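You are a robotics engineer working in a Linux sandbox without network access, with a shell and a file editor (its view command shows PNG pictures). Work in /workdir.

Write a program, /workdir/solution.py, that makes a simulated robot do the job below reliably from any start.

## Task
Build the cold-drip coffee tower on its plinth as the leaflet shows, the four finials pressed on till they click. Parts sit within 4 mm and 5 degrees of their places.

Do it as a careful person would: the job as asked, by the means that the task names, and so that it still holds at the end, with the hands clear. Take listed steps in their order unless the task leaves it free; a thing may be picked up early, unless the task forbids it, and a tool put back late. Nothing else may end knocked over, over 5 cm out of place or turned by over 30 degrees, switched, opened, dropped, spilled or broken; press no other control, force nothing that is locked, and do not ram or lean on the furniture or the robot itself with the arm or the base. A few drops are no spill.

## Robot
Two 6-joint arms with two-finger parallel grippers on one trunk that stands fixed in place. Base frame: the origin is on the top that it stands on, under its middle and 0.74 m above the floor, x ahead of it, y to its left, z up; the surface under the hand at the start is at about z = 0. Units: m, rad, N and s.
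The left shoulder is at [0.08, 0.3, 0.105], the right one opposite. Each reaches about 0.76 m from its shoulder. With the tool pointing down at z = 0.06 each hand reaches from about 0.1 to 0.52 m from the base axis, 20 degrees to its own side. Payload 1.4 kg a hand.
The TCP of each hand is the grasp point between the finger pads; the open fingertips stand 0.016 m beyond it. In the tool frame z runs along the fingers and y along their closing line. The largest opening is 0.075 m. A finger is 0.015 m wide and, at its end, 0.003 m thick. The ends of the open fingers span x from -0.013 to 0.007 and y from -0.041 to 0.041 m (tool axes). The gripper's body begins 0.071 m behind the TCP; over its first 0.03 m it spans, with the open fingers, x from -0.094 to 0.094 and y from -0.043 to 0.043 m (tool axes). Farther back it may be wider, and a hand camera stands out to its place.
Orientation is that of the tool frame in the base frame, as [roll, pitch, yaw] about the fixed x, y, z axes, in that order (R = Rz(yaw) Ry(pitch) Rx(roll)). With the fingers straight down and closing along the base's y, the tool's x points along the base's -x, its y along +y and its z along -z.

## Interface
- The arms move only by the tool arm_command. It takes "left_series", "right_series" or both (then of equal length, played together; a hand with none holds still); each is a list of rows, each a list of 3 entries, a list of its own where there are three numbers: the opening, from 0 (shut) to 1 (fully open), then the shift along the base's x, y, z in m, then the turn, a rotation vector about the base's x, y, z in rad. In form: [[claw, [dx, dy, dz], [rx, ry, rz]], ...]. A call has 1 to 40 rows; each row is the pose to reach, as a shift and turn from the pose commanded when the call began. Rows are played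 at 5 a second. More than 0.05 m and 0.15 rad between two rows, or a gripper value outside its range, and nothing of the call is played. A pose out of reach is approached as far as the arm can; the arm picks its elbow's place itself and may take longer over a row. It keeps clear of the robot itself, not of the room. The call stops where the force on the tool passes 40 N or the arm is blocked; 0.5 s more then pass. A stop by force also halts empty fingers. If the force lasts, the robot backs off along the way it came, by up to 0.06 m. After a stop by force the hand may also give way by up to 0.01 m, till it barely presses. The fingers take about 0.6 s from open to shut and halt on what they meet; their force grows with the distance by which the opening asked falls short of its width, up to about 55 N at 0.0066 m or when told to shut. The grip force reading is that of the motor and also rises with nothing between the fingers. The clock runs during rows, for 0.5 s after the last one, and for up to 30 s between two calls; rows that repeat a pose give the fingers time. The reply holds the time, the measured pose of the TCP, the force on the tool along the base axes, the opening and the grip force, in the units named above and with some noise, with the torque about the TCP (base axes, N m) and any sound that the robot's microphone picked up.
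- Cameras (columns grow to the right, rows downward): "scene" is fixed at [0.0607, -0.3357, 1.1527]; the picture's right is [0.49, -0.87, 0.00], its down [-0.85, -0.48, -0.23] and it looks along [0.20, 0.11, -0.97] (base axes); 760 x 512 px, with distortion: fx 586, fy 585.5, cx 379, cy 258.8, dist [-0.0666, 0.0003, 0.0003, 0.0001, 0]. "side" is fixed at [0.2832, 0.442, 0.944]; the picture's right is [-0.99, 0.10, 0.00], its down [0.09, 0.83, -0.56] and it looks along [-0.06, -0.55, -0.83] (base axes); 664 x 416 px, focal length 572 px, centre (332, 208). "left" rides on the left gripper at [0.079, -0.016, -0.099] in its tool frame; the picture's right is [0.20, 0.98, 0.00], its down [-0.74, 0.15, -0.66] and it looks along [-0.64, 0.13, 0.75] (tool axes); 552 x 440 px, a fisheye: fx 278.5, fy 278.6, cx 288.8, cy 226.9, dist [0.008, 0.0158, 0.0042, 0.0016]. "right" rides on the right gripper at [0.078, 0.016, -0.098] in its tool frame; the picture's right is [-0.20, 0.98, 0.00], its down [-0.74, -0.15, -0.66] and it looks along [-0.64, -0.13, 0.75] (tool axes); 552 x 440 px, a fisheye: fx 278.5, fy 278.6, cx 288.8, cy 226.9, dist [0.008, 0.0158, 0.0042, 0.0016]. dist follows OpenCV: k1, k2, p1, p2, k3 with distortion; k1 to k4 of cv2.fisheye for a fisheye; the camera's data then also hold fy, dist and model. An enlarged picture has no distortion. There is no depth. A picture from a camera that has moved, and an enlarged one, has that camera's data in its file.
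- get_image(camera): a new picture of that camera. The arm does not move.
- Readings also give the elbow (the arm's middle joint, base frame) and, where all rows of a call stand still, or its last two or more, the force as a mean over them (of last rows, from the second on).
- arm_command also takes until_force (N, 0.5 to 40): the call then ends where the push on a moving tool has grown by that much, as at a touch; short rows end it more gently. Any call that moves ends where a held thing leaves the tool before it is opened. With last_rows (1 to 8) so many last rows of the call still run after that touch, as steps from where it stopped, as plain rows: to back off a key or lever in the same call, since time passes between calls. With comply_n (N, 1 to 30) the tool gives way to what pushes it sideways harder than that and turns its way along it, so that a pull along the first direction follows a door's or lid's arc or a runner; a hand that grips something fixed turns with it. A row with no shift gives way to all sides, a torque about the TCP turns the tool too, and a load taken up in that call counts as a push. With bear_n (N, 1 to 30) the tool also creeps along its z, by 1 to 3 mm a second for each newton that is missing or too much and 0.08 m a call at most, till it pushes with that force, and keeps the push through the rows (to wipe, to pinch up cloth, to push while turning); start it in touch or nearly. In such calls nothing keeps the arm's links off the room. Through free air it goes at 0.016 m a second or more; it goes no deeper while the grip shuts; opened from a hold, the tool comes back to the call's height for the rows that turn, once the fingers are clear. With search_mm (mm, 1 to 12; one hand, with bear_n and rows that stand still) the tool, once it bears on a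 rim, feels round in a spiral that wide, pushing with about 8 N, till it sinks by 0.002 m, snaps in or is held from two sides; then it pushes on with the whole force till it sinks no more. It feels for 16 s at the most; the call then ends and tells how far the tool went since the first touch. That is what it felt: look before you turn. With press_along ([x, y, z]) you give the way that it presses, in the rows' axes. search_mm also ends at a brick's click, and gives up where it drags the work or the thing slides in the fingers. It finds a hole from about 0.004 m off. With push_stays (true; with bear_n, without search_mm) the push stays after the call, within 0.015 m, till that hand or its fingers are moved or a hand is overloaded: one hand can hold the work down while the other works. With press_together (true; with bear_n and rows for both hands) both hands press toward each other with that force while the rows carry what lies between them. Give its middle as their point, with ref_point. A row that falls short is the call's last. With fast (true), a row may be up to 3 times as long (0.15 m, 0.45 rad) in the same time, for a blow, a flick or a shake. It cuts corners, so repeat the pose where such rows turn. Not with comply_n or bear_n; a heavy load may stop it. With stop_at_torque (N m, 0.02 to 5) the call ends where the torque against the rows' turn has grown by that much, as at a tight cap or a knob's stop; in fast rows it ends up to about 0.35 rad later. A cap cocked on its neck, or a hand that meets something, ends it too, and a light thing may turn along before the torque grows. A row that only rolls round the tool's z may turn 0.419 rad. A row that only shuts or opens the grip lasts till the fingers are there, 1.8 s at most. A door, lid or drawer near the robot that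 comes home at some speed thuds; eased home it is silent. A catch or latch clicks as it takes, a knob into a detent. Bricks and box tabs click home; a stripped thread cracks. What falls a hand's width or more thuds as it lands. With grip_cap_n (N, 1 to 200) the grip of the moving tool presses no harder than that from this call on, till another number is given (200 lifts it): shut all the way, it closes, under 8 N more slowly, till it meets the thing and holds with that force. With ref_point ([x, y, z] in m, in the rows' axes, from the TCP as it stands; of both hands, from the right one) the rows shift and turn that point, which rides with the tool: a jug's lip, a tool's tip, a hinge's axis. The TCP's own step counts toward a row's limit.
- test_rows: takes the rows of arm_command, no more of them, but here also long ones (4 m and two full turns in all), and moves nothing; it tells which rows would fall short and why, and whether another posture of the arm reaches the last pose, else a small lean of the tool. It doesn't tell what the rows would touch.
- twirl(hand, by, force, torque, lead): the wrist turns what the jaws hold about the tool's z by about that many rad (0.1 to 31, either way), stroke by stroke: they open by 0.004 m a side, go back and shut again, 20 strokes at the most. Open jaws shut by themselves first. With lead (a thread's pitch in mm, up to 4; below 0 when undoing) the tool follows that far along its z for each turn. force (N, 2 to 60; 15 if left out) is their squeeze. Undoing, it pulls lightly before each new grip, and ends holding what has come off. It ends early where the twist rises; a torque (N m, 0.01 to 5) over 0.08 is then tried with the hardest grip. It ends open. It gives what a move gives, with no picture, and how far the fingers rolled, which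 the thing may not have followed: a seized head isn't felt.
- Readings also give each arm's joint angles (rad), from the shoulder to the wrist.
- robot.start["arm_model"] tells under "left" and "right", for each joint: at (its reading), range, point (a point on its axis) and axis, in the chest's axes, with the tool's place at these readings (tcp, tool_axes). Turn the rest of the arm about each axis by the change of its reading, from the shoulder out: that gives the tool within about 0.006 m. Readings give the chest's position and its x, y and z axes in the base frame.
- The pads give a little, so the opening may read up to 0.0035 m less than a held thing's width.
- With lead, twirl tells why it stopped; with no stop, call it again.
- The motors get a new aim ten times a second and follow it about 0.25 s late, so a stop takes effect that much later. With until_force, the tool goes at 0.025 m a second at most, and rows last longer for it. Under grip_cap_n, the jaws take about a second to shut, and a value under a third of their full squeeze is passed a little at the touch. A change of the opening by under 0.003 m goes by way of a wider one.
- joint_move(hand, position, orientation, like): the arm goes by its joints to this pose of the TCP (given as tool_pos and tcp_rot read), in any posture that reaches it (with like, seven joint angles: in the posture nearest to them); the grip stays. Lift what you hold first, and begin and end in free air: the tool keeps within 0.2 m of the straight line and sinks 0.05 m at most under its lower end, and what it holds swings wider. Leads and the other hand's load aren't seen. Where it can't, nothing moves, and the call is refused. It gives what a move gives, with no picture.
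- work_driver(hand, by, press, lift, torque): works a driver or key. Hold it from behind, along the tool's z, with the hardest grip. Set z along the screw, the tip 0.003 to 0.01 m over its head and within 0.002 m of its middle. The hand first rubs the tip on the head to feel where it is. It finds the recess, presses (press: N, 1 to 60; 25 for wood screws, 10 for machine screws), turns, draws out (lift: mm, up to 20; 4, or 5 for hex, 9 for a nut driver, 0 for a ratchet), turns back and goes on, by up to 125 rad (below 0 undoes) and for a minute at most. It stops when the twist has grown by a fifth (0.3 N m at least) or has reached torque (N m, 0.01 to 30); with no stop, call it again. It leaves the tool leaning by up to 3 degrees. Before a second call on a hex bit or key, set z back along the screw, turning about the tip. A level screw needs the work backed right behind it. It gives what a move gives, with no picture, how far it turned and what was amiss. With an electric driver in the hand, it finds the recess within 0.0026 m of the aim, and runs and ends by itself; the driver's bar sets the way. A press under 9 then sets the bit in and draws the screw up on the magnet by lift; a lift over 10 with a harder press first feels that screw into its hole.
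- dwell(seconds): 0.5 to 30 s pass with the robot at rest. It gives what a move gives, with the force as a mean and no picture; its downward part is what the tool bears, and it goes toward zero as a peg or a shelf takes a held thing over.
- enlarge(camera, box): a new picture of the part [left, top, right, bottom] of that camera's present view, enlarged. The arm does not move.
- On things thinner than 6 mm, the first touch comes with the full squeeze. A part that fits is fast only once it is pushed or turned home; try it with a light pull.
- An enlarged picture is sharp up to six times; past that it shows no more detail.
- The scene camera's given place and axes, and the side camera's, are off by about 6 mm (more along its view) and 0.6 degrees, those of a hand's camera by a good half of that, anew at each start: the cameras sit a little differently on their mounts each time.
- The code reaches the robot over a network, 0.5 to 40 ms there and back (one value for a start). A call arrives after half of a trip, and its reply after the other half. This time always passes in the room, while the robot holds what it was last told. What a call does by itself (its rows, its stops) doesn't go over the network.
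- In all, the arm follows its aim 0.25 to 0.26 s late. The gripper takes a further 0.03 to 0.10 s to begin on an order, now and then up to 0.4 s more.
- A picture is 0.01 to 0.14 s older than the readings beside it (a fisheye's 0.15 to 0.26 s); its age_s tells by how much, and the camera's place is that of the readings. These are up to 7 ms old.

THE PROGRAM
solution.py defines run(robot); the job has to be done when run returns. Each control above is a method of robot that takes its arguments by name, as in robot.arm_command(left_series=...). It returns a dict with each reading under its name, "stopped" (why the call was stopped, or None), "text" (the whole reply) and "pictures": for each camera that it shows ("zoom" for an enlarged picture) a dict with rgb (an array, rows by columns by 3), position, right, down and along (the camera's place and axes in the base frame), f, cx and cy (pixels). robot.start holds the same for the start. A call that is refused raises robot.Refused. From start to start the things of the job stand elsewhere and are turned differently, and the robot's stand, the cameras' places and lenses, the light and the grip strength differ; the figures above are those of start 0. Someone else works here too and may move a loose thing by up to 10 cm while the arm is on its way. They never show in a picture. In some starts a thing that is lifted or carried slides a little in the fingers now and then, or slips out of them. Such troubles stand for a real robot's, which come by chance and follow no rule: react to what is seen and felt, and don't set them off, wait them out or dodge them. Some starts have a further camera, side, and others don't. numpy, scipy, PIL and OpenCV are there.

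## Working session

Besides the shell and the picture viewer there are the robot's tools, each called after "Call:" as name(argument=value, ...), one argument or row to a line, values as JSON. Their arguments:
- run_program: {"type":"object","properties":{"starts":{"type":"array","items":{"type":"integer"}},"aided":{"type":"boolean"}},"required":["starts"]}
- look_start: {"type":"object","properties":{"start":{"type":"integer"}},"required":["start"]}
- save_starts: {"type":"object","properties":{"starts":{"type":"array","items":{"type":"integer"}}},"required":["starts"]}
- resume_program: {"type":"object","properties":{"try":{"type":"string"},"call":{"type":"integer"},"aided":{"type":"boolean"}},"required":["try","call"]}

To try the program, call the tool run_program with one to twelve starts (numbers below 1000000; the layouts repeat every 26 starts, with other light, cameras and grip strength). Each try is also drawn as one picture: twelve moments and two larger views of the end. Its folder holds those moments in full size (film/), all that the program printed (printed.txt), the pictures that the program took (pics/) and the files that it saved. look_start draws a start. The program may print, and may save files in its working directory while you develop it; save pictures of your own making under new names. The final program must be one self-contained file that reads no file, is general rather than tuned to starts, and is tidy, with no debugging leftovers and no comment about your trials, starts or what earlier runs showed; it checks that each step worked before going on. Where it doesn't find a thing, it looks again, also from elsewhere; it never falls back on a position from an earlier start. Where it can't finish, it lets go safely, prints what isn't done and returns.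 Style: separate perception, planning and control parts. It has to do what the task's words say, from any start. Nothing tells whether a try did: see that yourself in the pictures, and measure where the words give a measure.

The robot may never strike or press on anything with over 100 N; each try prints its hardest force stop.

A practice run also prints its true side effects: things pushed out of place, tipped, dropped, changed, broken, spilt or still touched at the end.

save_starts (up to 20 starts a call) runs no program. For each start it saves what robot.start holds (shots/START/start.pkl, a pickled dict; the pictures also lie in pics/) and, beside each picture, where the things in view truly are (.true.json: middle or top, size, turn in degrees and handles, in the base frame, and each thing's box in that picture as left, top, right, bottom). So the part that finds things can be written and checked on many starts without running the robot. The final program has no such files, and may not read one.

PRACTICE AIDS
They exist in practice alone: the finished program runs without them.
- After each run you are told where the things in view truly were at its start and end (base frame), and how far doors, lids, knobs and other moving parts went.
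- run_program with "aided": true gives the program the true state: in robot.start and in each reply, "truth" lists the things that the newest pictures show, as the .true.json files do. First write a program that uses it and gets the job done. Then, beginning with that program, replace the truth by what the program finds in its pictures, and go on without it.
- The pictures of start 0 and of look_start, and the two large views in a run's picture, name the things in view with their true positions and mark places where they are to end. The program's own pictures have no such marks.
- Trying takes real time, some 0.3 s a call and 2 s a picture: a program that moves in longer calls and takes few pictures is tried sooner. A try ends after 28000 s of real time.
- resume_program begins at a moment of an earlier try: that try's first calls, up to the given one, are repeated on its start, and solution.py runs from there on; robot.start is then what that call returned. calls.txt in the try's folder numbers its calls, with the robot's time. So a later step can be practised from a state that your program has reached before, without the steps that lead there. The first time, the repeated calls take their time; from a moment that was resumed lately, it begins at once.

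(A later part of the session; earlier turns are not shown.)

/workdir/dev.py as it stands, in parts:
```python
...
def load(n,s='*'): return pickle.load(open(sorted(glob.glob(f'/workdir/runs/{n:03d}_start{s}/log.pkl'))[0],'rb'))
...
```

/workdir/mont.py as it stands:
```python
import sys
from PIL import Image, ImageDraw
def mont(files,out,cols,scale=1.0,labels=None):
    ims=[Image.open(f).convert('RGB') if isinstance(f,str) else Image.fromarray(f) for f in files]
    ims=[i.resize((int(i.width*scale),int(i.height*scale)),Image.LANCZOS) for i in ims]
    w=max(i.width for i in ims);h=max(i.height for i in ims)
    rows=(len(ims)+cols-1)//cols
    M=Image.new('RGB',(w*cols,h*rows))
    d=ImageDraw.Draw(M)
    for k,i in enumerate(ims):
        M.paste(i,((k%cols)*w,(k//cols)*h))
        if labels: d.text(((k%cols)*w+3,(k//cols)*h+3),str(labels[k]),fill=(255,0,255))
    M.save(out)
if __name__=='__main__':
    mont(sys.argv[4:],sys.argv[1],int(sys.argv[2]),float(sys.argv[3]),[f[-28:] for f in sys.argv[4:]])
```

```bash
cd /workdir; cat src/55_steps.py src/60_arm.py src/70_hand.py src/80_job.py rec.py e7.py
```

```text
# ---------------------------------------------------------------- planning: the leaflet's steps

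@dataclass(eq=False)
class Step:
    """A part and its seat: at (mm) from the mean of its supports, which it meets depth mm before it is home.

    guides are the earlier steps whose parts the hand's camera goes by; play is the miss (mm) that still goes in.
    """
    kind: Kind
    supports: list
    at: tuple
    depth: float
    play: float
    guides: list
    body: Body = None

    def __post_init__(self):
        self.at, self.depth, self.play = np.array(self.at) / 1000, self.depth / 1000, self.play / 1000


def leaflet_steps():
    plinth = Step(PLINTH, [], (0, 0, 0), 0, 0, [])
    carafe = Step(CARAFE, [plinth], (0, 0, 18), 11, 1.2, [plinth])
    legs = [Step(LEG, [plinth], (x, y, 18), 11, 0.8, [plinth]) for x, y in PINS]
    lower = Step(SHELF, legs, (0, 0, 84), 21, 0.8, [plinth, *legs])
    cylinder = Step(CYLINDER, [lower], (0, 0, -4.6), 14.6, 0.6, [lower])
    drip = Step(FILTER, [cylinder], (0, 0, 17), 49, 0.9, [lower, cylinder])
    posts = [Step(POST, [leg], (0, 0, 94), 11, 0.8, [lower, leg]) for leg in legs]
    upper = Step(SHELF, posts, (0, 0, 78), 20, 0.8, [lower, *posts])
    finials = [Step(FINIAL, [post], (0, 0, 88), 10, 0.7, [upper, post]) for post in posts]
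    flask = Step(FLASK, [upper], (0, 0, -4.6), 14.6, 0.6, [upper])
    needle = Step(NEEDLE, [flask], (0, 0, 3.5), 68.5, 0.7, [upper, flask])
    lid = Step(LID, [needle], (0, 0, 62.5), 31.5, 0.8, [flask, needle])
    return [plinth, carafe, *legs, lower, cylinder, drip, *posts, upper, *finials, flask, needle, lid]


def seat_of(step, plinth):
    """The upright pose at which the step's part is home."""
    spot = np.mean([apply(support.body.pose, step.at) for support in step.supports], axis=0)
    return frame(rot_z(yaw_of(plinth.pose)), spot)


def vantage_points(space, point, count):
    """Postures, far apart and well clear of everything, from which the hand's camera sees a point."""
    poses = np.array([frame(rot_z(yaw) @ rot_y(np.pi - tilt), point) @ shift(0.02, 0, -distance)
                      for yaw in np.arange(0, 2 * np.pi, np.pi / 8) for tilt in (0.1, 0.35, 0.6, 0.85)
                      for distance in (0.13, 0.17, 0.22)])
    joints = joints_for(space.hand, poses)
    joints = joints[(joint_margin(joints) > 0.1) & (joints[:, 2] > 0.6) & (np.abs(joints[:, 5]) < 1.5)]
    if len(joints):
        joints = joints[space.clearance(joints, hand_balls(space.hand, WIDEST)) > 0.04]
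    chosen = list(joints[np.argsort(np.abs(joints[:, 4:]).sum(axis=1))[:1]])
    while 0 < len(chosen) < min(count, len(joints)):
        chosen.append(joints[np.linalg.norm((joints[:, None] - chosen) * [2, 2, 2, 1, 1, 0.5], axis=2).min(axis=1).argmax()])
    return chosen[:1] + sorted(chosen[1:], key=lambda posture: posture[5])
# ---------------------------------------------------------------- control: moving one arm

class Arm:
    """Drives one arm through postures, aiming ahead of each joint by as much as friction holds it back."""
    FRICTION = np.array([0.0045, 0.010, 0.010, 0.010, 0.0085, 0.008])
    SCATTER = np.array([0.002, 0.003, 0.003, 0.003, 0.0025, 0.003])

    def __init__(self, robot, camera):
        self.robot, self.camera, self.hand = robot, camera, camera.name
        self.reply, self.opening, self.sounds = robot.start, WIDEST, []
        self.aim = told_pose(robot.start, self.hand)

    @property
    def joints(self):
        return self.camera.joints

    @property
    def width(self):
        return self.reply[self.hand + "_grip_width"]

    def command(self, aims, **options):
        """Plays aims for the joints, one to a row. Returns why the robot stopped, if it did."""
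        poses = tool_pose(self.hand, np.clip(aims, LOWER + 0.005, UPPER - 0.005))
        for first in range(0, len(poses), 40):
            steps = [step_between(self.aim, pose) for pose in poses[first:first + 40]]
            rows = [[float(self.opening / WIDEST), step[:3].tolist(), step[3:].tolist()] for step in steps]
            self.reply = self.robot.arm_command(**{self.hand + "_series": rows}, **options)
            self.aim = moved(self.aim, steps[-1])
            self.camera.track(joints_for(self.hand, told_pose(self.reply, self.hand)), self.width)
            if self.reply["stopped"]:
                self.aim = tool_pose(self.hand, self.joints + self.FRICTION * self.camera.way)
                return self.reply["stopped"]
        return None

    def follow(self, corners, pace):
        """Goes through the corner postures on straight lines, by about pace a row."""
        aims, last = [], self.joints
        for corner in corners:
            if np.abs(corner - last).max() > 1e-6:
                line = postures_between(self.hand, last, corner, pace)
                ahead = self.FRICTION * np.clip((corner - last) / 0.004, -1, 1)
                eased = [(2 * last + line[0]) / 3, *line[:-1], (2 * corner + np.r_[[last], line][-2]) / 3, corner]
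                aims += [posture + ahead for posture in eased]
                last = corner
        return self.command(np.array(aims)) if aims else None

    def glide(self, pose, pace=0.006):
        """Takes the tool on a straight line to a true pose."""
        start = self.camera.tool()
        step = step_between(start, pose)
        count = int(max(np.linalg.norm(step[:3]), np.linalg.norm(step[3:]) / 4) / pace) + 2
        line = np.array([self.camera.readings_for(moved(start, step * (k + 1) / count)) for k in range(count)])
        if not np.all(np.isfinite(line)):
            return "out of reach"
        speeds = np.diff(np.r_[[self.joints], line], axis=0) * count
        return self.command(line + self.FRICTION * np.clip(speeds / 0.004, -1, 1))

    def trim(self, step, point, weights):
        """A small step of a point on the hand, by those joints whose scatter spoils it least."""
        slopes = weights[:, None] * joint_slopes(link_frames(self.hand, self.joints), point)
        options = []
        for used in itertools.product((0, 1), repeat=6):
            part = slopes * used
            change = np.linalg.solve(part.T @ part + 1e-4 * np.eye(6), part.T @ (weights * step))
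            options.append((np.sum((weights * step - part @ change) ** 2) + np.sum((part * self.SCATTER) ** 2)
                            + 1e-4 * change @ change + 1e-9 * sum(used), change))
        change = min(options, key=lambda option: option[0])[1]
        if not change.any():
            return False
        way = np.where((np.abs(change) < 0.008) & (slopes[2] != 0) & (np.arange(6) % 4 > 0), -np.sign(slopes[2]),
                       np.sign(change)) * (change != 0)
        start = self.joints + change - way * np.maximum(change * way, 0.014)
        back = start - way * self.FRICTION * (np.abs(start - self.joints) > 1e-6)
        ramp = np.linspace(start, self.joints + change, 4)[1:] + way * self.FRICTION
        self.command(np.r_[[back, back], ramp])
        return True

    def relax(self):
        """Takes the push out of the joints."""
        return self.command(np.array([self.joints] * 2))

    def set_opening(self, opening, rows=2, **options):
        self.opening = float(np.clip(opening, 0, WIDEST))
        return self.command(np.tile(joints_for(self.hand, self.aim), (rows, 1)), **options)


def resting_posture(hand, swing=1.7):
    return np.array([swing * SIDES[hand], -0.35, 1.35, 1.45, 0, 0])
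# ---------------------------------------------------------------- control: what one hand can do

class Mishap(Exception):
    """Something went wrong that a fresh look and another try may put right."""


class Hand:
    """An arm with its camera: it travels, picks parts up and seats them."""

    def __init__(self, world, name):
        self.world, self.name, self.camera = world, name, world.hands[name]
        self.arm = Arm(world.robot, self.camera)
        self.calibrated, self.resting = False, False

    @property
    def load(self):
        return next((body for body in self.world.bodies if body.holder is self.camera), None)

    @property
    def in_tool(self):
        return self.camera.mount @ self.load.pose

    def space(self, *skipped):
        return Space(self.name, self.world.obstacles(*skipped))

    def rest(self, posture=None):
        """Folds the arm up high, where it can swing freely, and swings it out of the way."""
        posture = resting_posture(self.name) if posture is None else posture
        if not self.resting:
            self.travel(np.r_[self.arm.joints[0], resting_posture(self.name)[1:]])
        if np.abs(posture - self.arm.joints).max() > 0.05:
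            self.checked(self.arm.follow([posture], 0.04))
        self.resting = True

    def travel(self, posture):
        if self.resting:
            self.rest(np.r_[posture[0], resting_posture(self.name)[1:]])
        balls = hand_balls(self.name, self.camera.opening)
        if self.load:
            balls = np.r_[balls, load_balls(self.load.kind, self.in_tool)]
        path = plan_path(self.space(), self.arm.joints, posture, balls) if np.all(np.isfinite(posture)) else None
        if path is None:
            raise Mishap("no free path")
        self.resting = False
        self.checked(self.arm.follow(path, 0.025 if self.load else 0.035))

    @staticmethod
    def checked(stop):
        if stop:
            raise Mishap(f"the arm stopped: {stop}")

    def calibrate(self, body, riders):
        """Learns the arm's errors from its fingertips and from several looks at a thing."""
        self.world.measure_fingers(self.camera)
        for posture in vantage_points(self.space(), apply(body.pose, body.kind.height / 2 * UP), 5):
            self.travel(posture)
            self.world.measure(self.camera, body, riders)
            if body.kind is PLINTH:
                self.world.measure(self.camera, body)
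        self.world.measure_fingers(self.camera)
        self.calibrated = True

    def settle(self, pose, point, play, twist=0.005):
        """Brings the tool to a pose till a point (in the tool's frame) is within play of its place, sideways."""
        weights = np.array([1, 1, 0.35, 0.04, 0.04, twist])
        for _ in range(7):
            now = self.camera.tool()
            step = np.r_[apply(pose, point) - apply(now, point), rotvec(pose[:3, :3] @ now[:3, :3].T)]
            miss = np.linalg.norm(weights * step)
            note('   settle', (step * 1000).round(1))
            if miss < play or not self.arm.trim(step, apply(tool_pose(self.name, self.arm.joints), point), weights):
                break
        return miss

    def sight(self, body, slide):
        """Measures a loose part that may have been nudged or moved."""
        for spread in (slide, 0.02):
            self.world.doubt(body, on_table(spread, 0 if body.kind.round else 8 * spread))
            quality = self.world.measure(self.camera, body)
            if quality is not None and quality > self.world.GOOD_FIT:
                return
        self.world.bodies.remove(body)
        raise Mishap(f"the {body.kind.name} is not where it was")

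    def pick(self, body, transfer):
        kind, world, arm = body.kind, self.world, self.arm
        likeness = inverse(body.pose) @ transfer.source

        def above(height):
            upright = frame(rot_z(yaw_of(body.pose @ likeness)), body.pose[:3, 3] + height * UP)
            return upright @ transfer.grasp

        arm.opening = min(kind.grip[1] + SPARE_OPENING, WIDEST)
        self.travel(self.camera.readings_for(above(hover_height(kind) + 0.008)))
        for rack in world.of_kind(RACK) if not kind.patch else ():
            world.measure(self.camera, rack, [b for b in world.bodies if not b.kind.patch and not b.seated and b.kind.grip[1]])
        self.sight(body, 0.004 if kind.patch else 0.0005)
        self.checked(arm.glide(above(hover_height(kind) - 0.005)))
        self.sight(body, 0.0005)
        self.checked(arm.glide(above(0.003)))
        world.measure(self.camera, body)
        self.settle(above(0), (0, 0, 0.01), 0.0009, 0.005 if kind.round else 0.03)
        world.measure(self.camera, body)
        arm.set_opening(0, 6, grip_cap_n=kind.squeeze)
        note('  grip', kind.name, arm.width, arm.reply[self.name + '_finger_force'])
        if not -0.005 < arm.width - kind.grip[1] < 0.003:
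            arm.set_opening(kind.grip[1] + SPARE_OPENING)
            self.checked(arm.glide(above(hover_height(kind))))
            raise Mishap(f"the fingers missed the {kind.name}")
        world.take(body, self.camera)
        self.check_load([0.0005, 0.002, 0.0003], [0.02, 0.008, 0.03])
        self.checked(arm.glide(shift(0, 0, 2 * HOVER) @ self.camera.tool(), 0.004))
        self.check_load([0.0005, 0.0002, 0.0005], [0.004, 0.02, 0.004])

    def check_load(self, slides, twists):
        """Measures the held part, which may have slid or turned in the fingers by about this much (tool axes)."""
        body = self.load
        axes = self.camera.mount[:3, :3].T
        lever = carried(body.pose[:3, 3] - apply(inverse(self.camera.mount), (0, 0, 0.005))) @ block_diag(axes, axes)
        before = self.in_tool
        for spread in (variances(slides, twists), variances([0.004, 0.001, 0.004], [0.02, 0.15, 0.02])):
            self.world.doubt(body, lever @ spread @ lever.T)
            quality = self.world.measure(self.camera, body)
            note('   load', quality and round(quality, 2), (step_between(before, self.in_tool) * 1000).round(1))
            if quality is not None and quality > self.world.GOOD_FIT:
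                return

    def place(self, seat, likeness, step):
        """Sets the held part on its seat (a function that gives the latest estimate) and lets go."""
        body, world, arm = self.load, self.world, self.arm
        kind = body.kind

        def above(height):
            return shift(0, 0, height) @ seat() @ likeness @ inverse(self.in_tool)

        def look():
            for guide in step.guides:
                world.measure(self.camera, guide.body)

        def height():
            return (self.camera.tool() @ self.in_tool)[2, 3] - seat()[2, 3]

        twist = 0.005 if kind.round else 0.055
        self.travel(self.camera.readings_for(above(step.depth + HOVER)))
        self.check_load([0.0002] * 3, [0.002, 0.005, 0.002])
        look()
        for attempt in range(6):
            self.checked(arm.glide(above(step.depth + 0.004), 0.004))
            if attempt:
                self.check_load([0.0005] * 3, [0.004, 0.02, 0.004])
            look()
            self.settle(above(step.depth + 0.003), self.in_tool[:3, 3], step.play * 0.75, twist)
            self.checked(arm.glide(above(step.depth - 0.006), 0.002))
            note('  entered', round((height() - step.depth) * 1000, 1), (step_between(self.camera.tool() @ self.in_tool, seat() @ likeness) * 1000).round(1))
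            if height() > step.depth - 0.003:
                continue
            self.checked(arm.glide(above(-0.003), 0.003))
            note('  down', (step_between(self.camera.tool() @ self.in_tool, seat() @ likeness) * 1000).round(1), arm.reply[self.name + '_force'])
            if height() < 0.003 or kind is FINIAL:
                break
        else:
            raise Mishap(f"the {kind.name} does not go in")
        if kind is FINIAL:
            for push in (0.008, 0.014, 0.02, 0.028):
                arm.glide(above(-push), 0.003)
                note('  press', (step_between(self.camera.tool() @ self.in_tool, seat() @ likeness) * 1000).round(1), arm.reply[self.name + '_force'], [l for l in arm.reply['text'].split('\n') if 'sound' in l or 'click' in l])
                if 'click' in arm.reply['text']:
                    break
        self.let_go()

    def let_go(self):
        body, arm = self.load, self.arm
        arm.relax()
        self.world.leave(body)
        arm.set_opening(body.kind.grip[1] + 0.012, 4)
        self.checked(arm.glide(shift(0, 0, hover_height(body.kind)) @ self.camera.tool()))
# ---------------------------------------------------------------- the job

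class Stuck(Exception):
    """The job cannot go on."""


class Builder:
    STANCES = [(1.7, -0.35, 1.35), (0.0, -0.35, 1.35), (2.4, 0.3, 0.5), (0.9, -0.35, 1.35)]

    def __init__(self, robot):
        self.world = World(robot)
        self.finder = Finder(self.world)
        self.hands = {name: Hand(self.world, name) for name in SIDES}
        self.steps = leaflet_steps()

    def survey(self, least_stances=1):
        """Looks for whatever is missing, with the arms in one stance after another."""
        for least_quality in (0.72, 0.62):
            for count, (swing, lean, elbow) in enumerate(self.STANCES):
                if count >= least_stances and not self.finder.missing():
                    return
                for hand in self.hands.values():
                    hand.rest(np.r_[swing * SIDES[hand.name], lean, elbow, resting_posture(hand.name)[3:]])
                self.finder.scan(self.world.fixed[0], least_quality)
                note('survey', swing, {k.name: n for k, n in self.finder.missing().items()})
            least_stances = 0

    def choose(self, step):
        """The part to take for a step, and how to take it to its seat."""
        seat, options = seat_of(step, self.steps[0].body), []
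        for body in self.world.of_kind(step.kind):
            if not body.seated:
                spaces = [hand.space(body) for hand in self.hands.values()]
                options += [(t.score * (0.85 if self.hands[t.hand].resting else 1), body, t)
                            for t in plan_transfers(spaces, step.kind, body.pose, seat, step.depth)]
        if not options:
            raise Stuck(f"no way to take a {step.kind.name} to its seat")
        return max(options, key=lambda option: option[0])[1:]

    def ready(self, name):
        """The hand of this name, calibrated, with the other one out of its way."""
        for other in self.hands.values():
            if other.name != name:
                other.rest()
        hand = self.hands[name]
        if not hand.calibrated:
            hand.calibrate(self.steps[0].body, [step.body for step in self.steps[1:] if step.body])
        return hand

    def mount(self, step):
        world, plinth = self.world, self.steps[0].body
        if self.finder.missing():
            self.survey()
        body, transfer = self.choose(step)
        note('STEP', step.kind.name, transfer.hand, round(transfer.score, 2), round(np.degrees(np.pi - lean_of(transfer.grasp))))
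        hand = self.ready(transfer.hand)
        likeness = spin(yaw_of(transfer.target) - yaw_of(plinth.pose))
        hand.pick(body, transfer)
        likeness = likeness @ spin(yaw_of(transfer.grasp @ hand.in_tool))
        hand.place(lambda: seat_of(step, plinth), likeness if step.kind.round else spin(np.pi * round(yaw_of(likeness) / np.pi)), step)
        world.doubt(body, variances([0.002] * 3, [0.02, 0.02, 0 if step.kind.round else 0.02]))
        for guide in step.guides[:1]:
            world.measure(hand.camera, guide.body)
        quality = world.measure(hand.camera, body)
        seat = seat_of(step, plinth)
        note('  placed', quality and round(quality, 2), ((body.pose[:3, 3] - seat[:3, 3]) * 1000).round(1), round(np.degrees(lean_of(body.pose)), 1))
        world.rest_on(body, step.supports[0].body, frame(rot_z(yaw_of(body.pose)), seat[:3, 3]), standing(step.play) + variances([0] * 5, 0 if step.kind.round else 0.01))
        world.measure(hand.camera, body)
        body.seated, step.body = True, body

    def build(self):
        for hand in self.hands.values():
            hand.arm.follow([resting_posture(hand.name, 0)], 0.035)
            hand.resting = True
        self.survey(2)
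        self.steps[0].body = self.world.of_kind(PLINTH)[0]
        for step in self.steps[1:]:
            for _ in range(3):
                try:
                    self.mount(step)
                    break
                except Mishap as mishap:
                    note('MISHAP', mishap)
                    if any(hand.load for hand in self.hands.values()):
                        return
            else:
                return
        for hand in self.hands.values():
            hand.rest()
import pickle as _pickle, time as _time
np.set_printoptions(precision=4, suppress=True, linewidth=200)


class Recorder:
    def __init__(self, robot):
        self._r, self.start, self.Refused, self.log, self.tag = robot, robot.start, robot.Refused, [], None

    def __getattr__(self, name):
        def call(**k):
            r = getattr(self._r, name)(**k)
            self.log.append(dict(name=name, tag=self.tag, args=k, r=r))
            return r
        return call

    def save(self):
        _pickle.dump(dict(start=self.start, log=self.log), open('log.pkl', 'wb'))


_REC = []


def note(*a):
    n = len(_REC[0].log) if _REC else 0
    _NOTES.append('%d ' % n + ' '.join(str(x) for x in a))


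_NOTES = []
_measure = World.measure
_fit = World.fit
_FITS = []


def _fit2(self, camera, view, body, riders=()):
    out = _fit(self, camera, view, body, riders)
    fit, prior, links = out
    _FITS.append(dict(call=len(_REC[0].log) - 1, cam=camera.name, kind=body.kind.name, pose=fit.pose, prior=prior, q=fit.quality, n=len(fit.points), held=bool(body.holder),
                      C=camera.locate(view)[0], riders=len(riders), mount=getattr(camera, 'mount', None), opening=getattr(camera, 'opening', 0), seated=body.seated,
                      others=[(b.kind.name, self.sighting(camera, b, view)[0]) for b in self.bodies if b is not body and b.holder in (None, camera)]))
    if not body.holder:
        d = step_between(prior, fit.pose); R = _FITS[-1]['C'][:3, :3]
        note('    see', body.kind.name, '%.2f' % fit.quality, len(fit.points), (R @ d[:3] * 1000).round(1), (R @ d[3:] * 1000).round())
    return out


World.fit = _fit2
def run(robot):
    import traceback
    robot = Recorder(robot)
    _REC.append(robot)
    b = Builder(robot)
    try:
        b.build()
    except Exception:
        note(traceback.format_exc())
    finally:
        for l in robot.log:
            for p in l['r'].get('pictures', {}).values():
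                p['rgb'] = cv2.imencode('.jpg', p['rgb'], [1, 96])[1]
        robot.save()
        _pickle.dump(dict(fits=_FITS, bodies=[(x.kind.name, x.pose) for x in b.world.bodies], errors={h: c.errors for h, c in b.world.hands.items()}), open('fits.pkl', 'wb'))
        open('notes.txt', 'w').write('\n'.join(_NOTES) + '\n')
        print(sum(s.body is not None for s in b.steps), [n[:100] for n in _NOTES if 'MISHAP' in n or 'Trace' in n])
```

```bash
cd /workdir; grep -v "settle" runs/010_start1/notes.txt | sed -n 1,40p | cut -c1-150; echo ...; tail -120 runs/010_start1/notes.txt | cut -c1-150
```

```text
23 survey 1.7 {'water flask': 1, 'drip filter': 1}
28 survey 0.0 {}
28 STEP carafe right 1.19 8
33     see carafe 0.90 369 [ 2.  -0.6 -0.6] [21. 30. -9.]
35     see carafe 0.81 368 [-0.1  0.7  1.8] [ 1. -2.  1.]
37     see carafe 0.72 368 [0.6 0.8 0.4] [-1. -6.  8.]
42     see carafe 0.72 368 [ 0.2 -0.1  0.4] [-3. -4. -2.]
43   grip carafe 0.0565 28.7
44    load 0.73 [-0.4  0.  -0.1  1.7 -2.2  0.1]
46    load 0.73 [-0.1 -0.  -0.   0.2 -0.8 -0. ]
48    load 0.68 [ 0.1  0.  -0.  -1.5  7.4  1.4]
49     see plinth 0.66 795 [-4.7  1.5  0.8] [ -3.  26. -10.]
51     see plinth 0.74 799 [-0.9  0.1  0.3] [-4.  9. -3.]
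53   entered -6.4 [ 0.8  0.1 -4.6  2.  -3.2  3.1]
54   down [ 0.5  0.8 -1.8  1.9 -0.1  1.4] [0.6, 2.1, 6.3]
58     see plinth 0.76 865 [-0.4 -0.5  2.5] [-4.  3. -0.]
59     see carafe 0.69 367 [-0.1  0.7 -1.2] [10. -2. -0.]
59   placed 0.69 [-0.5 -0.5  0.5] 0.5
60     see carafe 0.65 367 [-0.4 -0.3 -0.3] [ 8. -1.  0.]
60 STEP wooden leg left 1.1 16
67     see rack 0.78 1217 [-7.9  1.6 -5.2] [ 9. 67. 22.]
68     see wooden leg 0.91 247 [-1.2 -1.3  3.8] [ 8. -3.  2.]
70     see wooden leg 0.92 245 [-1.5 -2.2 -0.5] [ 1.  5. -4.]
72     see wooden leg 0.90 240 [ 1.3  0.9 -1.3] [-2. -1.  0.]
75     see wooden leg 0.91 241 [0.8 0.3 0. ] [ 1. -2.  0.]
76   grip wooden leg 0.0155 57.6
77    load 0.84 [-0.5  0.3  0.   0.4  2.5 -0.9]
79    load 0.84 [-0.   0.1 -0.1 -1.  -0.5  0.4]
82    load 0.78 [ 0.   0.1  0.1 -1.3  1.9  0.4]
83     see plinth 0.71 598 [ 7.7  1.2 10. ] [ -9. -10.   2.]
85     see plinth 0.82 713 [-0.1 -2.1  1.1] [-2.  0. -2.]
93   entered -7.7 [ 1.2 -1.9 -3.3 -8.6 -5.6 -1. ]
94   down [ 1.7 -1.4 -0.4 -5.3 -3.8 -0.3] [2.6, -4.5, 5.4]
98     see plinth 0.80 630 [-0.5  0.3  0.3] [ 6.  0. -2.]
99     see wooden leg 0.84 244 [ 0.8 -0.5  2.5] [-6. -7.  0.]
99   placed 0.84 [-0.9  1.   2.7] 0.2
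100     see wooden leg 0.83 246 [-0.4  0.4  1.9] [-6. -5. -0.]
100 STEP wooden leg left 0.98 30
102     see rack 0.82 2150 [-1.   3.1 -3.6] [4. 7. 6.]
103     see wooden leg 0.87 242 [-2.3 -0.8  2. ] [ 1. -8. -1.]
...
449    load 0.7 [ 0.2  0.3 -0.1 -1.2  5.7  0.7]
450     see shelf 0.85 240 [ 1.5  0.3 -0.1] [-4.  1.  1.]
451     see wooden leg 0.64 185 [-2.3 -0.6  2.4] [-5. -7.  3.]
453     see shelf 0.83 232 [ 0.9 -1.  -0.1] [-4. -1. -3.]
454     see wooden leg 0.69 143 [-1.9  0.1  2.4] [-3. -8.  2.]
454    settle [  1.6  -0.8   0.9  -6.7 -11.3  -0.4]
455    settle [  1.    0.1   0.4   6.6 -11.5 -32.1]
456    settle [  1.4  -0.3   0.7   3.9 -10.6 -39. ]
457    settle [  1.2  -0.7   0.6   7.9 -10.2 -52.6]
458    settle [  0.5  -0.4   0.5  -3.7 -10.9 -41.1]
459    settle [  1.   -0.2   0.5  -0.5 -12.6 -50.3]
460    settle [  1.   -0.4   0.9   1.5 -13.4 -60.2]
462   entered -6.3 [-0.  -0.5 -4.7 -6.5 -6.  -7.7]
463   down [-0.   0.2  1.6  1.4  0.7 -2.6] [1.5, -1.4, 2.6]
467     see shelf 0.83 229 [ 0.6  0.4 -0.8] [-0. -0. -4.]
468     see brass post 0.77 233 [-1.1 -0.5  2.6] [  2. -28.  -0.]
468   placed 0.77 [-0.9 -0.4  0.8] 1.5
469     see brass post 0.79 233 [-0.7 -0.5  0.5] [  3. -20.   0.]
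469 STEP shelf left 0.84 36
471     see shelf 0.97 383 [-0.7  2.4  1.4] [ 0. -2. -9.]
473     see shelf 0.96 381 [ 0.1 -0.9  0.7] [-1. -0. -4.]
475     see shelf 0.91 376 [-0.1 -0.4  0.3] [-0. -1. -3.]
475    settle [ 0.8 -0.5 -2.7  0.6 -8.3 -4.7]
476    settle [  1.2  -0.5  -1.3  -1.3 -13.9  -5.6]
477    settle [  0.3   0.5  -1.5   0.7  -1.3 -21.3]
478    settle [  0.8   0.2  -1.5   1.6  -3.5 -20.9]
479    settle [ 0.2  0.7 -1.2  3.1 -9.7 -6.4]
480    settle [  0.4   0.5  -1.4   1.4 -11.   -5.9]
481    settle [  0.7   0.8  -1.3   3.8 -10.8  -7.8]
483     see shelf 0.89 375 [-0.4  0.4  0.2] [ 2. -1.  2.]
484   grip shelf 0.057 57.9
485    load 0.86 [-0.4  0.2 -0.1 -2.5 -1.1 -4.5]
487    load 0.9 [ 0.  -0.  -0.2  0.5 -0.4 -0.1]
490    load 0.89 [ 0.   0.  -0.  -0.4  0.4 -0.1]
491     see shelf 0.83 56 [ 0.3  0.1 -0.6] [ 2. -0.  0.]
492     see brass post 0.25 30 [0.6 0.2 0.2] [ 1. -4.  1.]
493     see brass post 0.00 4 [0. 0. 0.] [0. 0. 0.]
494     see brass post 0.84 215 [ 0.8 -0.5  0.2] [ 2. -3. -1.]
495     see brass post 0.73 181 [1.1 1.1 1.1] [-9. 10. -2.]
497     see shelf 0.86 60 [-0.1 -0.4 -0. ] [0. 0. 3.]
498     see brass post 0.00 10 [0. 0. 0.] [0. 0. 0.]
499     see brass post 0.00 0 [0. 0. 0.] [0. 0. 0.]
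500     see brass post 0.93 177 [0.9 0.1 0.2] [-3. -5. -1.]
501     see brass post 0.89 144 [0.5 2.  0.9] [10.  1. -1.]
501    settle [  1.   -0.3   1.7 -10.6 -10.2  -2.8]
502    settle [  0.4  -0.5   1.  -12.2  -4.4   1.7]
503    settle [  0.5  -0.7   0.3 -12.1  -5.7   0.7]
504    settle [  1.2  -1.3   0.1 -14.2  -7.4   1.4]
505    settle [  0.7  -0.8  -0.3 -12.3  -5.8   1.3]
506    settle [  1.3  -1.4  -0.1 -14.1  -7.5   1.1]
507    settle [  1.4  -1.2   0.  -14.1  -7.4   1.9]
509   entered -3.1 [ -1.5   1.8 -16.9   3.6   5.3   2. ]
510   down [ -7.    8.6 -12.6  53.6  48.2   3.7] [1.9, -1.9, 6.0]
512    load 0.87 [-0.  -0.   0.  -0.1 -1.4 -0.2]
513     see shelf 0.90 59 [ 0.5  0.1 -0.4] [ 2. -1.  2.]
514     see brass post 0.00 8 [0. 0. 0.] [0. 0. 0.]
515     see brass post 0.00 0 [0. 0. 0.] [0. 0. 0.]
516     see brass post 0.92 177 [0.3 0.5 0.2] [-1. -3. -0.]
517     see brass post 0.93 144 [0.2 1.4 0.9] [ 9.  2. -0.]
517    settle [ 1.7 -0.7  0.4 -2.2 -5.4  0.9]
518    settle [ 1.3 -1.7  1.  -7.3 -5.1 -1.2]
519    settle [ 1.3 -1.5  0.8 -7.2 -5.2 -1.5]
520    settle [ 2.1 -1.5  0.6 -8.5 -8.1 -0.5]
521    settle [ 1.6 -1.4 -0.1 -8.5 -6.6  0.7]
522    settle [ 2.  -1.4 -0.6 -8.5 -8.2 -0.4]
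523    settle [ -0.5   0.5  -0.3 -14.3  -6.5   2.7]
525   entered -1.3 [ -0.9   0.9 -18.7  10.8   9.2  -3.6]
527    load 0.9 [ 0.   0.  -0.  -0.2 -0.2  0.1]
528     see shelf 0.88 71 [-0.5 -0.  -0.1] [-0.  1.  0.]
529     see brass post 0.00 8 [0. 0. 0.] [0. 0. 0.]
530     see brass post 0.00 0 [0. 0. 0.] [0. 0. 0.]
531     see brass post 0.93 178 [ 0.2 -0.4  0.2] [-2. -2. -0.]
532     see brass post 0.92 143 [0.2 1.1 0.8] [ 7.  1. -0.]
532    settle [ 0.3 -1.1 -0.1 -6.4 -2.8 -3.3]
533    settle [ 1.  -1.5 -0.1 -7.5 -4.5 -2.8]
534    settle [  1.4  -2.4   0.1 -14.1  -7.7  -2.4]
535    settle [  2.1  -2.5  -0.  -15.   -9.4  -2.8]
536    settle [  2.   -2.7  -0.5 -15.   -9.4  -3.3]
537    settle [  1.   -2.6  -1.7 -13.1  -7.6  -4.4]
538    settle [  0.6  -2.2  -2.2 -13.2  -4.4  -6. ]
540   entered -3.2 [ -1.4   2.3 -16.8   6.6   1.5   1.5]
541   down [ -6.9   8.6 -12.7  52.8  44.1   3.1] [1.9, -1.5, 4.6]
543    load 0.89 [-0.  -0.   0.  -0.  -1.1  0.1]
544     see shelf 0.85 58 [ 0.2  0.  -0.4] [ 0. -0.  1.]
545     see brass post 0.00 6 [0. 0. 0.] [0. 0. 0.]
546     see brass post 0.00 0 [0. 0. 0.] [0. 0. 0.]
547     see brass post 0.92 179 [ 0.2 -0.1  0.3] [-2. -0. -1.]
548     see brass post 0.90 142 [0.2 1.  0.8] [ 7.  2. -0.]
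548    settle [ 0.6 -0.6 -0.4 -7.1 -3.6 -1.3]
549    settle [  1.4  -0.9  -0.1 -10.3  -6.1   1.7]
550    settle [  2.2  -2.   -0.4 -14.1  -8.9   1.5]
551    settle [ 1.2 -0.6 -0.9 -9.5 -5.8 -0.4]
552    settle [  1.1  -0.5  -0.3 -14.1  -7.4   2.2]
553    settle [  1.6  -1.7  -0.3 -19.2  -7.6   4.8]
554    settle [  2.   -2.1  -0.7 -20.3 -10.    3.9]
556   entered -3.3 [ -2.7   3.  -16.7   4.2   8.   -0.2]
557   down [ -6.6   9.1 -12.4  55.5  46.2   4.1] [-0.2, 0.0, 3.6]
559    load 0.89 [-0.  -0.   0.  -0.2 -1.2  0.1]
560     see shelf 0.85 58 [ 0.4  0.1 -0.2] [ 1. -1.  1.]
561     see brass post 0.00 8 [0. 0. 0.] [0. 0. 0.]
562     see brass post 0.00 0 [0. 0. 0.] [0. 0. 0.]
563     see brass post 0.92 178 [0.3 0.5 0.2] [-2. -0. -0.]
564     see brass post 0.92 143 [0.2 0.9 0.6] [ 7.  1. -0.]
564    settle [ 1.  -0.2  0.4 -3.7 -2.7  0.8]
565    settle [ 1.4 -0.7  0.2 -5.7  0.1  5.9]
566    settle [  0.5  -1.7   0.3 -12.5   0.7  -5.6]
567    settle [  0.7  -1.8   0.1 -12.6  -0.   -5.3]
568    settle [ -0.   -1.9  -0.2 -14.6   3.9  -6.7]
569    settle [  0.4  -1.8  -0.5 -13.2   0.5  -7.8]
570    settle [  0.1  -1.4   1.6 -21.7  -6.1  -7.9]
572   entered -3.0 [ -1.6   2.4 -17.    4.4   1.7   0.9]
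574    load 0.89 [-0.  0. -0. -0. -1. -0.]
575     see shelf 0.87 66 [-0.4 -0.  -0.1] [-0.  1.  0.]
576     see brass post 0.00 8 [0. 0. 0.] [0. 0. 0.]
577     see brass post 0.00 0 [0. 0. 0.] [0. 0. 0.]
578     see brass post 0.93 179 [ 0.1 -0.2  0.2] [-1. -2. -0.]
579     see brass post 0.93 141 [0.3 0.7 0.5] [ 5. -0. -0.]
579    settle [-0.1 -0.5 -0.2 -4.6 -2.4 -1.7]
580   entered -1.3 [ -1.4   1.7 -18.7   9.2   9.1  -0.5]
580 MISHAP the shelf does not go in
```

```bash
cd /workdir; cat dev.py ed.py build.sh; ls runs/010_start1 runs/010_start1/film | head -40
```

```text
import glob,pickle,sys,time,os,json
os.environ.setdefault('OMP_NUM_THREADS','1')
_src=''.join(open(f).read()+'\n\n' for f in sorted(glob.glob('/workdir/src/*.py')))
open('/workdir/v/_all.py','w').write(_src)
exec(compile(_src,'/workdir/v/_all.py','exec'))
from mont import mont
import xlib as xl
np.set_printoptions(precision=4,suppress=True,linewidth=200)
def load(n,s='*'): return pickle.load(open(sorted(glob.glob(f'/workdir/runs/{n:03d}_start{s}/log.pkl'))[0],'rb'))
def pics(L,pre=''):
    return [(l['tag'],list(l['r']['pictures'].values())[0],l) for l in L['log'] if l['tag'] and l['tag'].startswith(pre) and l['r'].get('pictures')]
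def draw(view,shape,pose,occ=(),im=None,col=(255,0,0),s=2,crop=False):
    if im is None: im=cv2.resize(view.rgb,None,fx=s,fy=s,interpolation=cv2.INTER_CUBIC)
    l=outline_of(view,shape,pose,occ)
    for u in (l.pixels+0.5)*s-0.5: cv2.circle(im,tuple(np.rint(u*8).astype(int).tolist()),8,col,-1,cv2.LINE_AA,3)
    if crop and len(l.pixels):
        a=np.maximum(l.pixels.min(0)*s-25,0).astype(int);b=(l.pixels.max(0)*s+25).astype(int);im=im[a[1]:b[1],a[0]:b[0]]
    return im
def cov_world(C,sig):
    R=np.kron(np.eye(2),C[:3,:3].T);return R@np.diag(np.square(sig))@R.T
def truth(s):
    T={}
    for f in glob.glob(f'/workdir/shots/{s}/pics/*.true.json'):
        for t in json.load(open(f))['things']: T[(t['name'],tuple(t['centre']))]=t
    return list(T.values())
def start(s): return pickle.load(open(f'/workdir/shots/{s}/start.pkl','rb'))
def rack_of(T):
    n=[t for t in T if t['name']=='valve needle'][0];R=rot_z(np.radians(n['yaw']));return frame(R,np.r_[n['centre'][:2],0]-R@[.105,0,0])
SURV=[(8,0),(8,3),(8,9),(9,1),(9,2),(9,5),(9,7),(9,10),(9,12)]
KN={'wooden leg':LEG,'brass post':POST,'tower shelf':SHELF,'carafe':CARAFE,'narrow coffee cylinder':CYLINDER,'wide water flask':FLASK,'drip filter':FILTER,'valve needle':NEEDLE,'flask lid':LID}
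def tpose(t): return frame(rot_z(np.radians(t['yaw'])),[*t['centre'][:2],t['foot_top_z'][0]])
class FakeSurvey:
    def __init__(s,r,n): s.L=load(r,n);s.start=s.L['start'];s.n=0
    def get_image(s,camera): return {'pictures':{camera:pics(s.L,'scene 1.7' if camera=='scene' else 'side')[0][1]}}
    def enlarge(s,camera,box):
        s.n+=1;c=np.array(box).reshape(2,2).mean(0);T=pics(s.L,'tile')
        t,p,l=min(T,key=lambda x:np.abs((np.array(x[2]['args']['box']).reshape(2,2).mean(0)-c)/[111,75]).max())
        tb=np.array(l['args']['box']).reshape(2,2);k=760/222;b=(np.array(box).reshape(2,2)-tb[0])*k
        if np.abs((tb.mean(0)-c)/[111,75]).max()>.8: return {'pictures':{'zoom':pics(s.L,'scene 1.7')[0][1]}}
        b=np.clip(b,0,[760,511]).astype(int);return {'pictures':{'zoom':{**p,'rgb':p['rgb'][b[0,1]:b[1,1],b[0,0]:b[1,0]],'cx':p['cx']-b[0,0],'cy':p['cy']-b[0,1]}}}
def sub(f,*pairs):
    f='/workdir/src/'+f if '/' not in f else f
    s=open(f).read()
    for a,b in zip(pairs[::2],pairs[1::2]):
        assert a in s,(f,a);s=s.replace(a,b)
    open(f,'w').write(s)
#!/bin/bash
# usage: build.sh [extra.py]  -> solution.py
cd /workdir; python3 - "$@" <<'P'
import glob,sys
fs=sorted(glob.glob('src/*.py'))+sys.argv[1:]
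open('solution.py','w').write('\n\n\n'.join(open(f).read().strip('\n') for f in fs)+'\n')
P
python3 -m py_compile solution.py && wc -l solution.py
runs/010_start1:
calls.txt
film
film.png
fits.pkl
log.pkl
notes.txt
pics
printed.txt
solution.py

runs/010_start1/film:
00_0s.png
01_37s.png
02_63s.png
03_101s.png
04_135s.png
05_193s.png
06_246s.png
07_337s.png
08_419s.png
09_581s.png
10_680s.png
11_759s.png
```

```bash
cd /workdir; cat runs/010_start1/printed.txt | head -30; cat > h1.py <<'E'
from dev import *
L=load(10,1)
for i in (469,490,500,509,579):
    l=L['log'][i]
    if 'truth' in l['r']: print(i,l['name'],[(t['name'][:8],t['centre'],t.get('foot_top_z'),t.get('tilt')) for t in l['r']['truth']][:20])
l=[l for l in L['log'] if l['r'].get('truth')][-1]
print(l['r']['truth'][0]); print(L['log'][509]['r']['text']); print(L['log'][509]['r'].keys())
E
python3 h1.py
```

```text
13 ['580 MISHAP the shelf does not go in']
469 arm_command [('wooden l', [0.281, -0.062, 0.072], [0.02, 0.125], 0), ('brass po', [0.281, 0.042, 0.163], [0.114, 0.212], 0), ('wooden l', [0.281, 0.042, 0.072], [0.02, 0.125], 0), ('brass po', [0.245, -0.062, 0.163], [0.114, 0.212], 0), ('wooden l', [0.245, 0.042, 0.072], [0.02, 0.125], 0), ('brass po', [0.244, 0.043, 0.163], [0.114, 0.212], 0), ('wooden l', [0.245, -0.062, 0.072], [0.02, 0.125], 0), ('brass po', [0.281, -0.062, 0.163], [0.114, 0.212], 0), ('tower sh', [0.263, -0.01, 0.109], [0.104, 0.114], 0), ('tower sh', [0.265, 0.31, 0.005], [0.0, 0.01], 0), ('carafe', [0.263, -0.01, 0.051], [0.02, 0.082], 0), ('narrow c', [0.262, -0.01, 0.131], [0.098, 0.164], 0), ('wide wat', [0.136, -0.145, 0.036], [0.0, 0.072], 0), ('drip fil', [0.262, -0.01, 0.148], [0.118, 0.177], 0), ('valve ne', [0.403, 0.144, 0.057], [0.01, 0.104], 0), ('flask li', [0.331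, -0.379, 0.012], [0.0, 0.024], 0)]
490 enlarge [('wooden l', [0.281, -0.062, 0.072], [0.02, 0.125], 0), ('brass po', [0.281, 0.042, 0.163], [0.114, 0.212], 0), ('wooden l', [0.281, 0.042, 0.072], [0.02, 0.125], 0), ('brass po', [0.245, -0.062, 0.163], [0.114, 0.212], 0), ('wooden l', [0.245, 0.042, 0.072], [0.02, 0.125], 0), ('brass po', [0.244, 0.043, 0.163], [0.114, 0.212], 0), ('wooden l', [0.245, -0.062, 0.072], [0.02, 0.125], 0), ('brass po', [0.281, -0.062, 0.163], [0.114, 0.212], 0), ('tower sh', [0.263, -0.01, 0.109], [0.104, 0.114], 0), ('tower sh', [0.261, -0.006, 0.235], [0.229, 0.24], 0), ('carafe', [0.263, -0.01, 0.051], [0.02, 0.082], 0), ('narrow c', [0.262, -0.01, 0.131], [0.098, 0.164], 0), ('wide wat', [0.136, -0.145, 0.036], [0.0, 0.072], 0), ('drip fil', [0.262, -0.01, 0.148], [0.118, 0.177], 0), ('valve ne', [0.403, 0.144, 0.057], [0.01, 0.104], 0), ('flask li', [0.331, -0.379, 0.012], [0.0, 0.024], 0)]
500 enlarge [('wooden l', [0.281, -0.062, 0.072], [0.02, 0.125], 0), ('brass po', [0.281, 0.042, 0.163], [0.114, 0.212], 0), ('wooden l', [0.281, 0.042, 0.072], [0.02, 0.125], 0), ('brass po', [0.245, -0.062, 0.163], [0.114, 0.212], 0), ('wooden l', [0.245, 0.042, 0.072], [0.02, 0.125], 0), ('brass po', [0.244, 0.043, 0.163], [0.114, 0.212], 0), ('wooden l', [0.245, -0.062, 0.072], [0.02, 0.125], 0), ('brass po', [0.281, -0.062, 0.163], [0.114, 0.212], 0), ('tower sh', [0.263, -0.01, 0.109], [0.104, 0.114], 0), ('tower sh', [0.261, -0.007, 0.22], [0.215, 0.226], 1), ('carafe', [0.263, -0.01, 0.051], [0.02, 0.082], 0), ('narrow c', [0.262, -0.01, 0.131], [0.098, 0.164], 0), ('wide wat', [0.136, -0.145, 0.036], [0.0, 0.072], 0), ('drip fil', [0.262, -0.01, 0.148], [0.118, 0.177], 0), ('valve ne', [0.403, 0.144, 0.057], [0.01, 0.104], 0), ('flask li', [0.331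, -0.379, 0.012], [0.0, 0.024], 0)]
509 arm_command [('wooden l', [0.281, -0.062, 0.072], [0.02, 0.125], 0), ('brass po', [0.284, 0.038, 0.163], [0.114, 0.213], 6), ('wooden l', [0.281, 0.042, 0.072], [0.02, 0.125], 0), ('brass po', [0.247, -0.065, 0.163], [0.114, 0.213], 5), ('wooden l', [0.245, 0.042, 0.072], [0.02, 0.125], 0), ('brass po', [0.248, 0.038, 0.163], [0.114, 0.213], 6), ('wooden l', [0.245, -0.062, 0.072], [0.02, 0.125], 0), ('brass po', [0.284, -0.067, 0.163], [0.114, 0.213], 8), ('tower sh', [0.263, -0.01, 0.109], [0.104, 0.114], 0), ('tower sh', [0.268, -0.017, 0.212], [0.201, 0.223], 5), ('carafe', [0.263, -0.01, 0.051], [0.02, 0.082], 0), ('narrow c', [0.263, -0.01, 0.131], [0.098, 0.164], 0), ('wide wat', [0.136, -0.145, 0.036], [0.0, 0.072], 0), ('drip fil', [0.262, -0.011, 0.148], [0.118, 0.177], 0), ('valve ne', [0.403, 0.144, 0.057], [0.01, 0.104], 0), ('flask li', [0.331, -0.379, 0.012], [0.0, 0.024], 0)]
579 arm_command [('wooden l', [0.281, -0.062, 0.072], [0.02, 0.125], 0), ('brass po', [0.281, 0.041, 0.163], [0.114, 0.212], 1), ('wooden l', [0.281, 0.042, 0.072], [0.02, 0.125], 0), ('brass po', [0.245, -0.061, 0.163], [0.114, 0.212], 0), ('wooden l', [0.245, 0.042, 0.072], [0.02, 0.125], 0), ('brass po', [0.245, 0.043, 0.163], [0.114, 0.212], 0), ('wooden l', [0.245, -0.062, 0.072], [0.02, 0.125], 0), ('brass po', [0.281, -0.062, 0.163], [0.114, 0.212], 0), ('tower sh', [0.263, -0.009, 0.109], [0.104, 0.114], 0), ('tower sh', [0.264, -0.009, 0.218], [0.211, 0.224], 1), ('carafe', [0.263, -0.01, 0.051], [0.02, 0.082], 0), ('narrow c', [0.262, -0.01, 0.131], [0.098, 0.164], 0), ('wide wat', [0.136, -0.145, 0.036], [0.0, 0.072], 0), ('drip fil', [0.262, -0.01, 0.148], [0.118, 0.177], 0), ('valve ne', [0.403, 0.144, 0.057], [0.01, 0.104], 0), ('flask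 li', [0.331, -0.379, 0.012], [0.0, 0.024], 0)]
{'name': 'wooden leg', 'centre': [0.281, -0.062, 0.072], 'size': [0.017, 0.017, 0.105], 'yaw': 149.0, 'tilt': 0, 'foot_top_z': [0.02, 0.125]}
clock: 684.1
left_tool_pos: [0.2741, -0.004, 0.2218]
left_tcp_rot: [3.105, 0.639, 1.564]
left_force: [1.9, -1.9, 6.0]
left_torque: [-0.15, -0.11, 0.05]
left_grip_width: 0.057
left_finger_force: 57.9
left_joint angles: [0.855, 0.079, 0.0, 1.422, 1.11, 1.196, -0.606]
left_elbow: [0.0871, 0.269, 0.3679]
right_tool_pos: [0.0295, -0.5189, 0.3227]
right_tcp_rot: [-3.135, 0.689, 1.442]
right_force: [0.4, 0.2, -0.1]
right_torque: [-0.05, -0.01, 0.01]
right_grip_width: 0.0238
right_finger_force: 0.0
right_joint angles: [-1.705, -0.353, 0.0, 1.349, 1.456, 1.574, -0.005]
right_elbow: [0.07, -0.2299, 0.3531]
left joints allow a turn about the tool's z of: [1.396, -2.793]
chest position: [0.0001, 0.0001, 0.105]
chest axes: [[1.0, 0.0, 0.0], [0.0, 1.0, 0.0], [0.0, 0.0, 1.0]]
dict_keys(['stopped', 'text', 'clock', 'left_tool_pos', 'left_tcp_rot', 'left_force', 'left_torque', 'left_grip_width', 'left_finger_force', 'left_joint angles', 'left_elbow', 'right_tool_pos', 'right_tcp_rot', 'right_force', 'right_torque', 'right_grip_width', 'right_finger_force', 'right_joint angles', 'right_elbow', "left joints allow a turn about the tool's z of", 'chest position', 'chest axes', 'truth', 'pictures'])
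```

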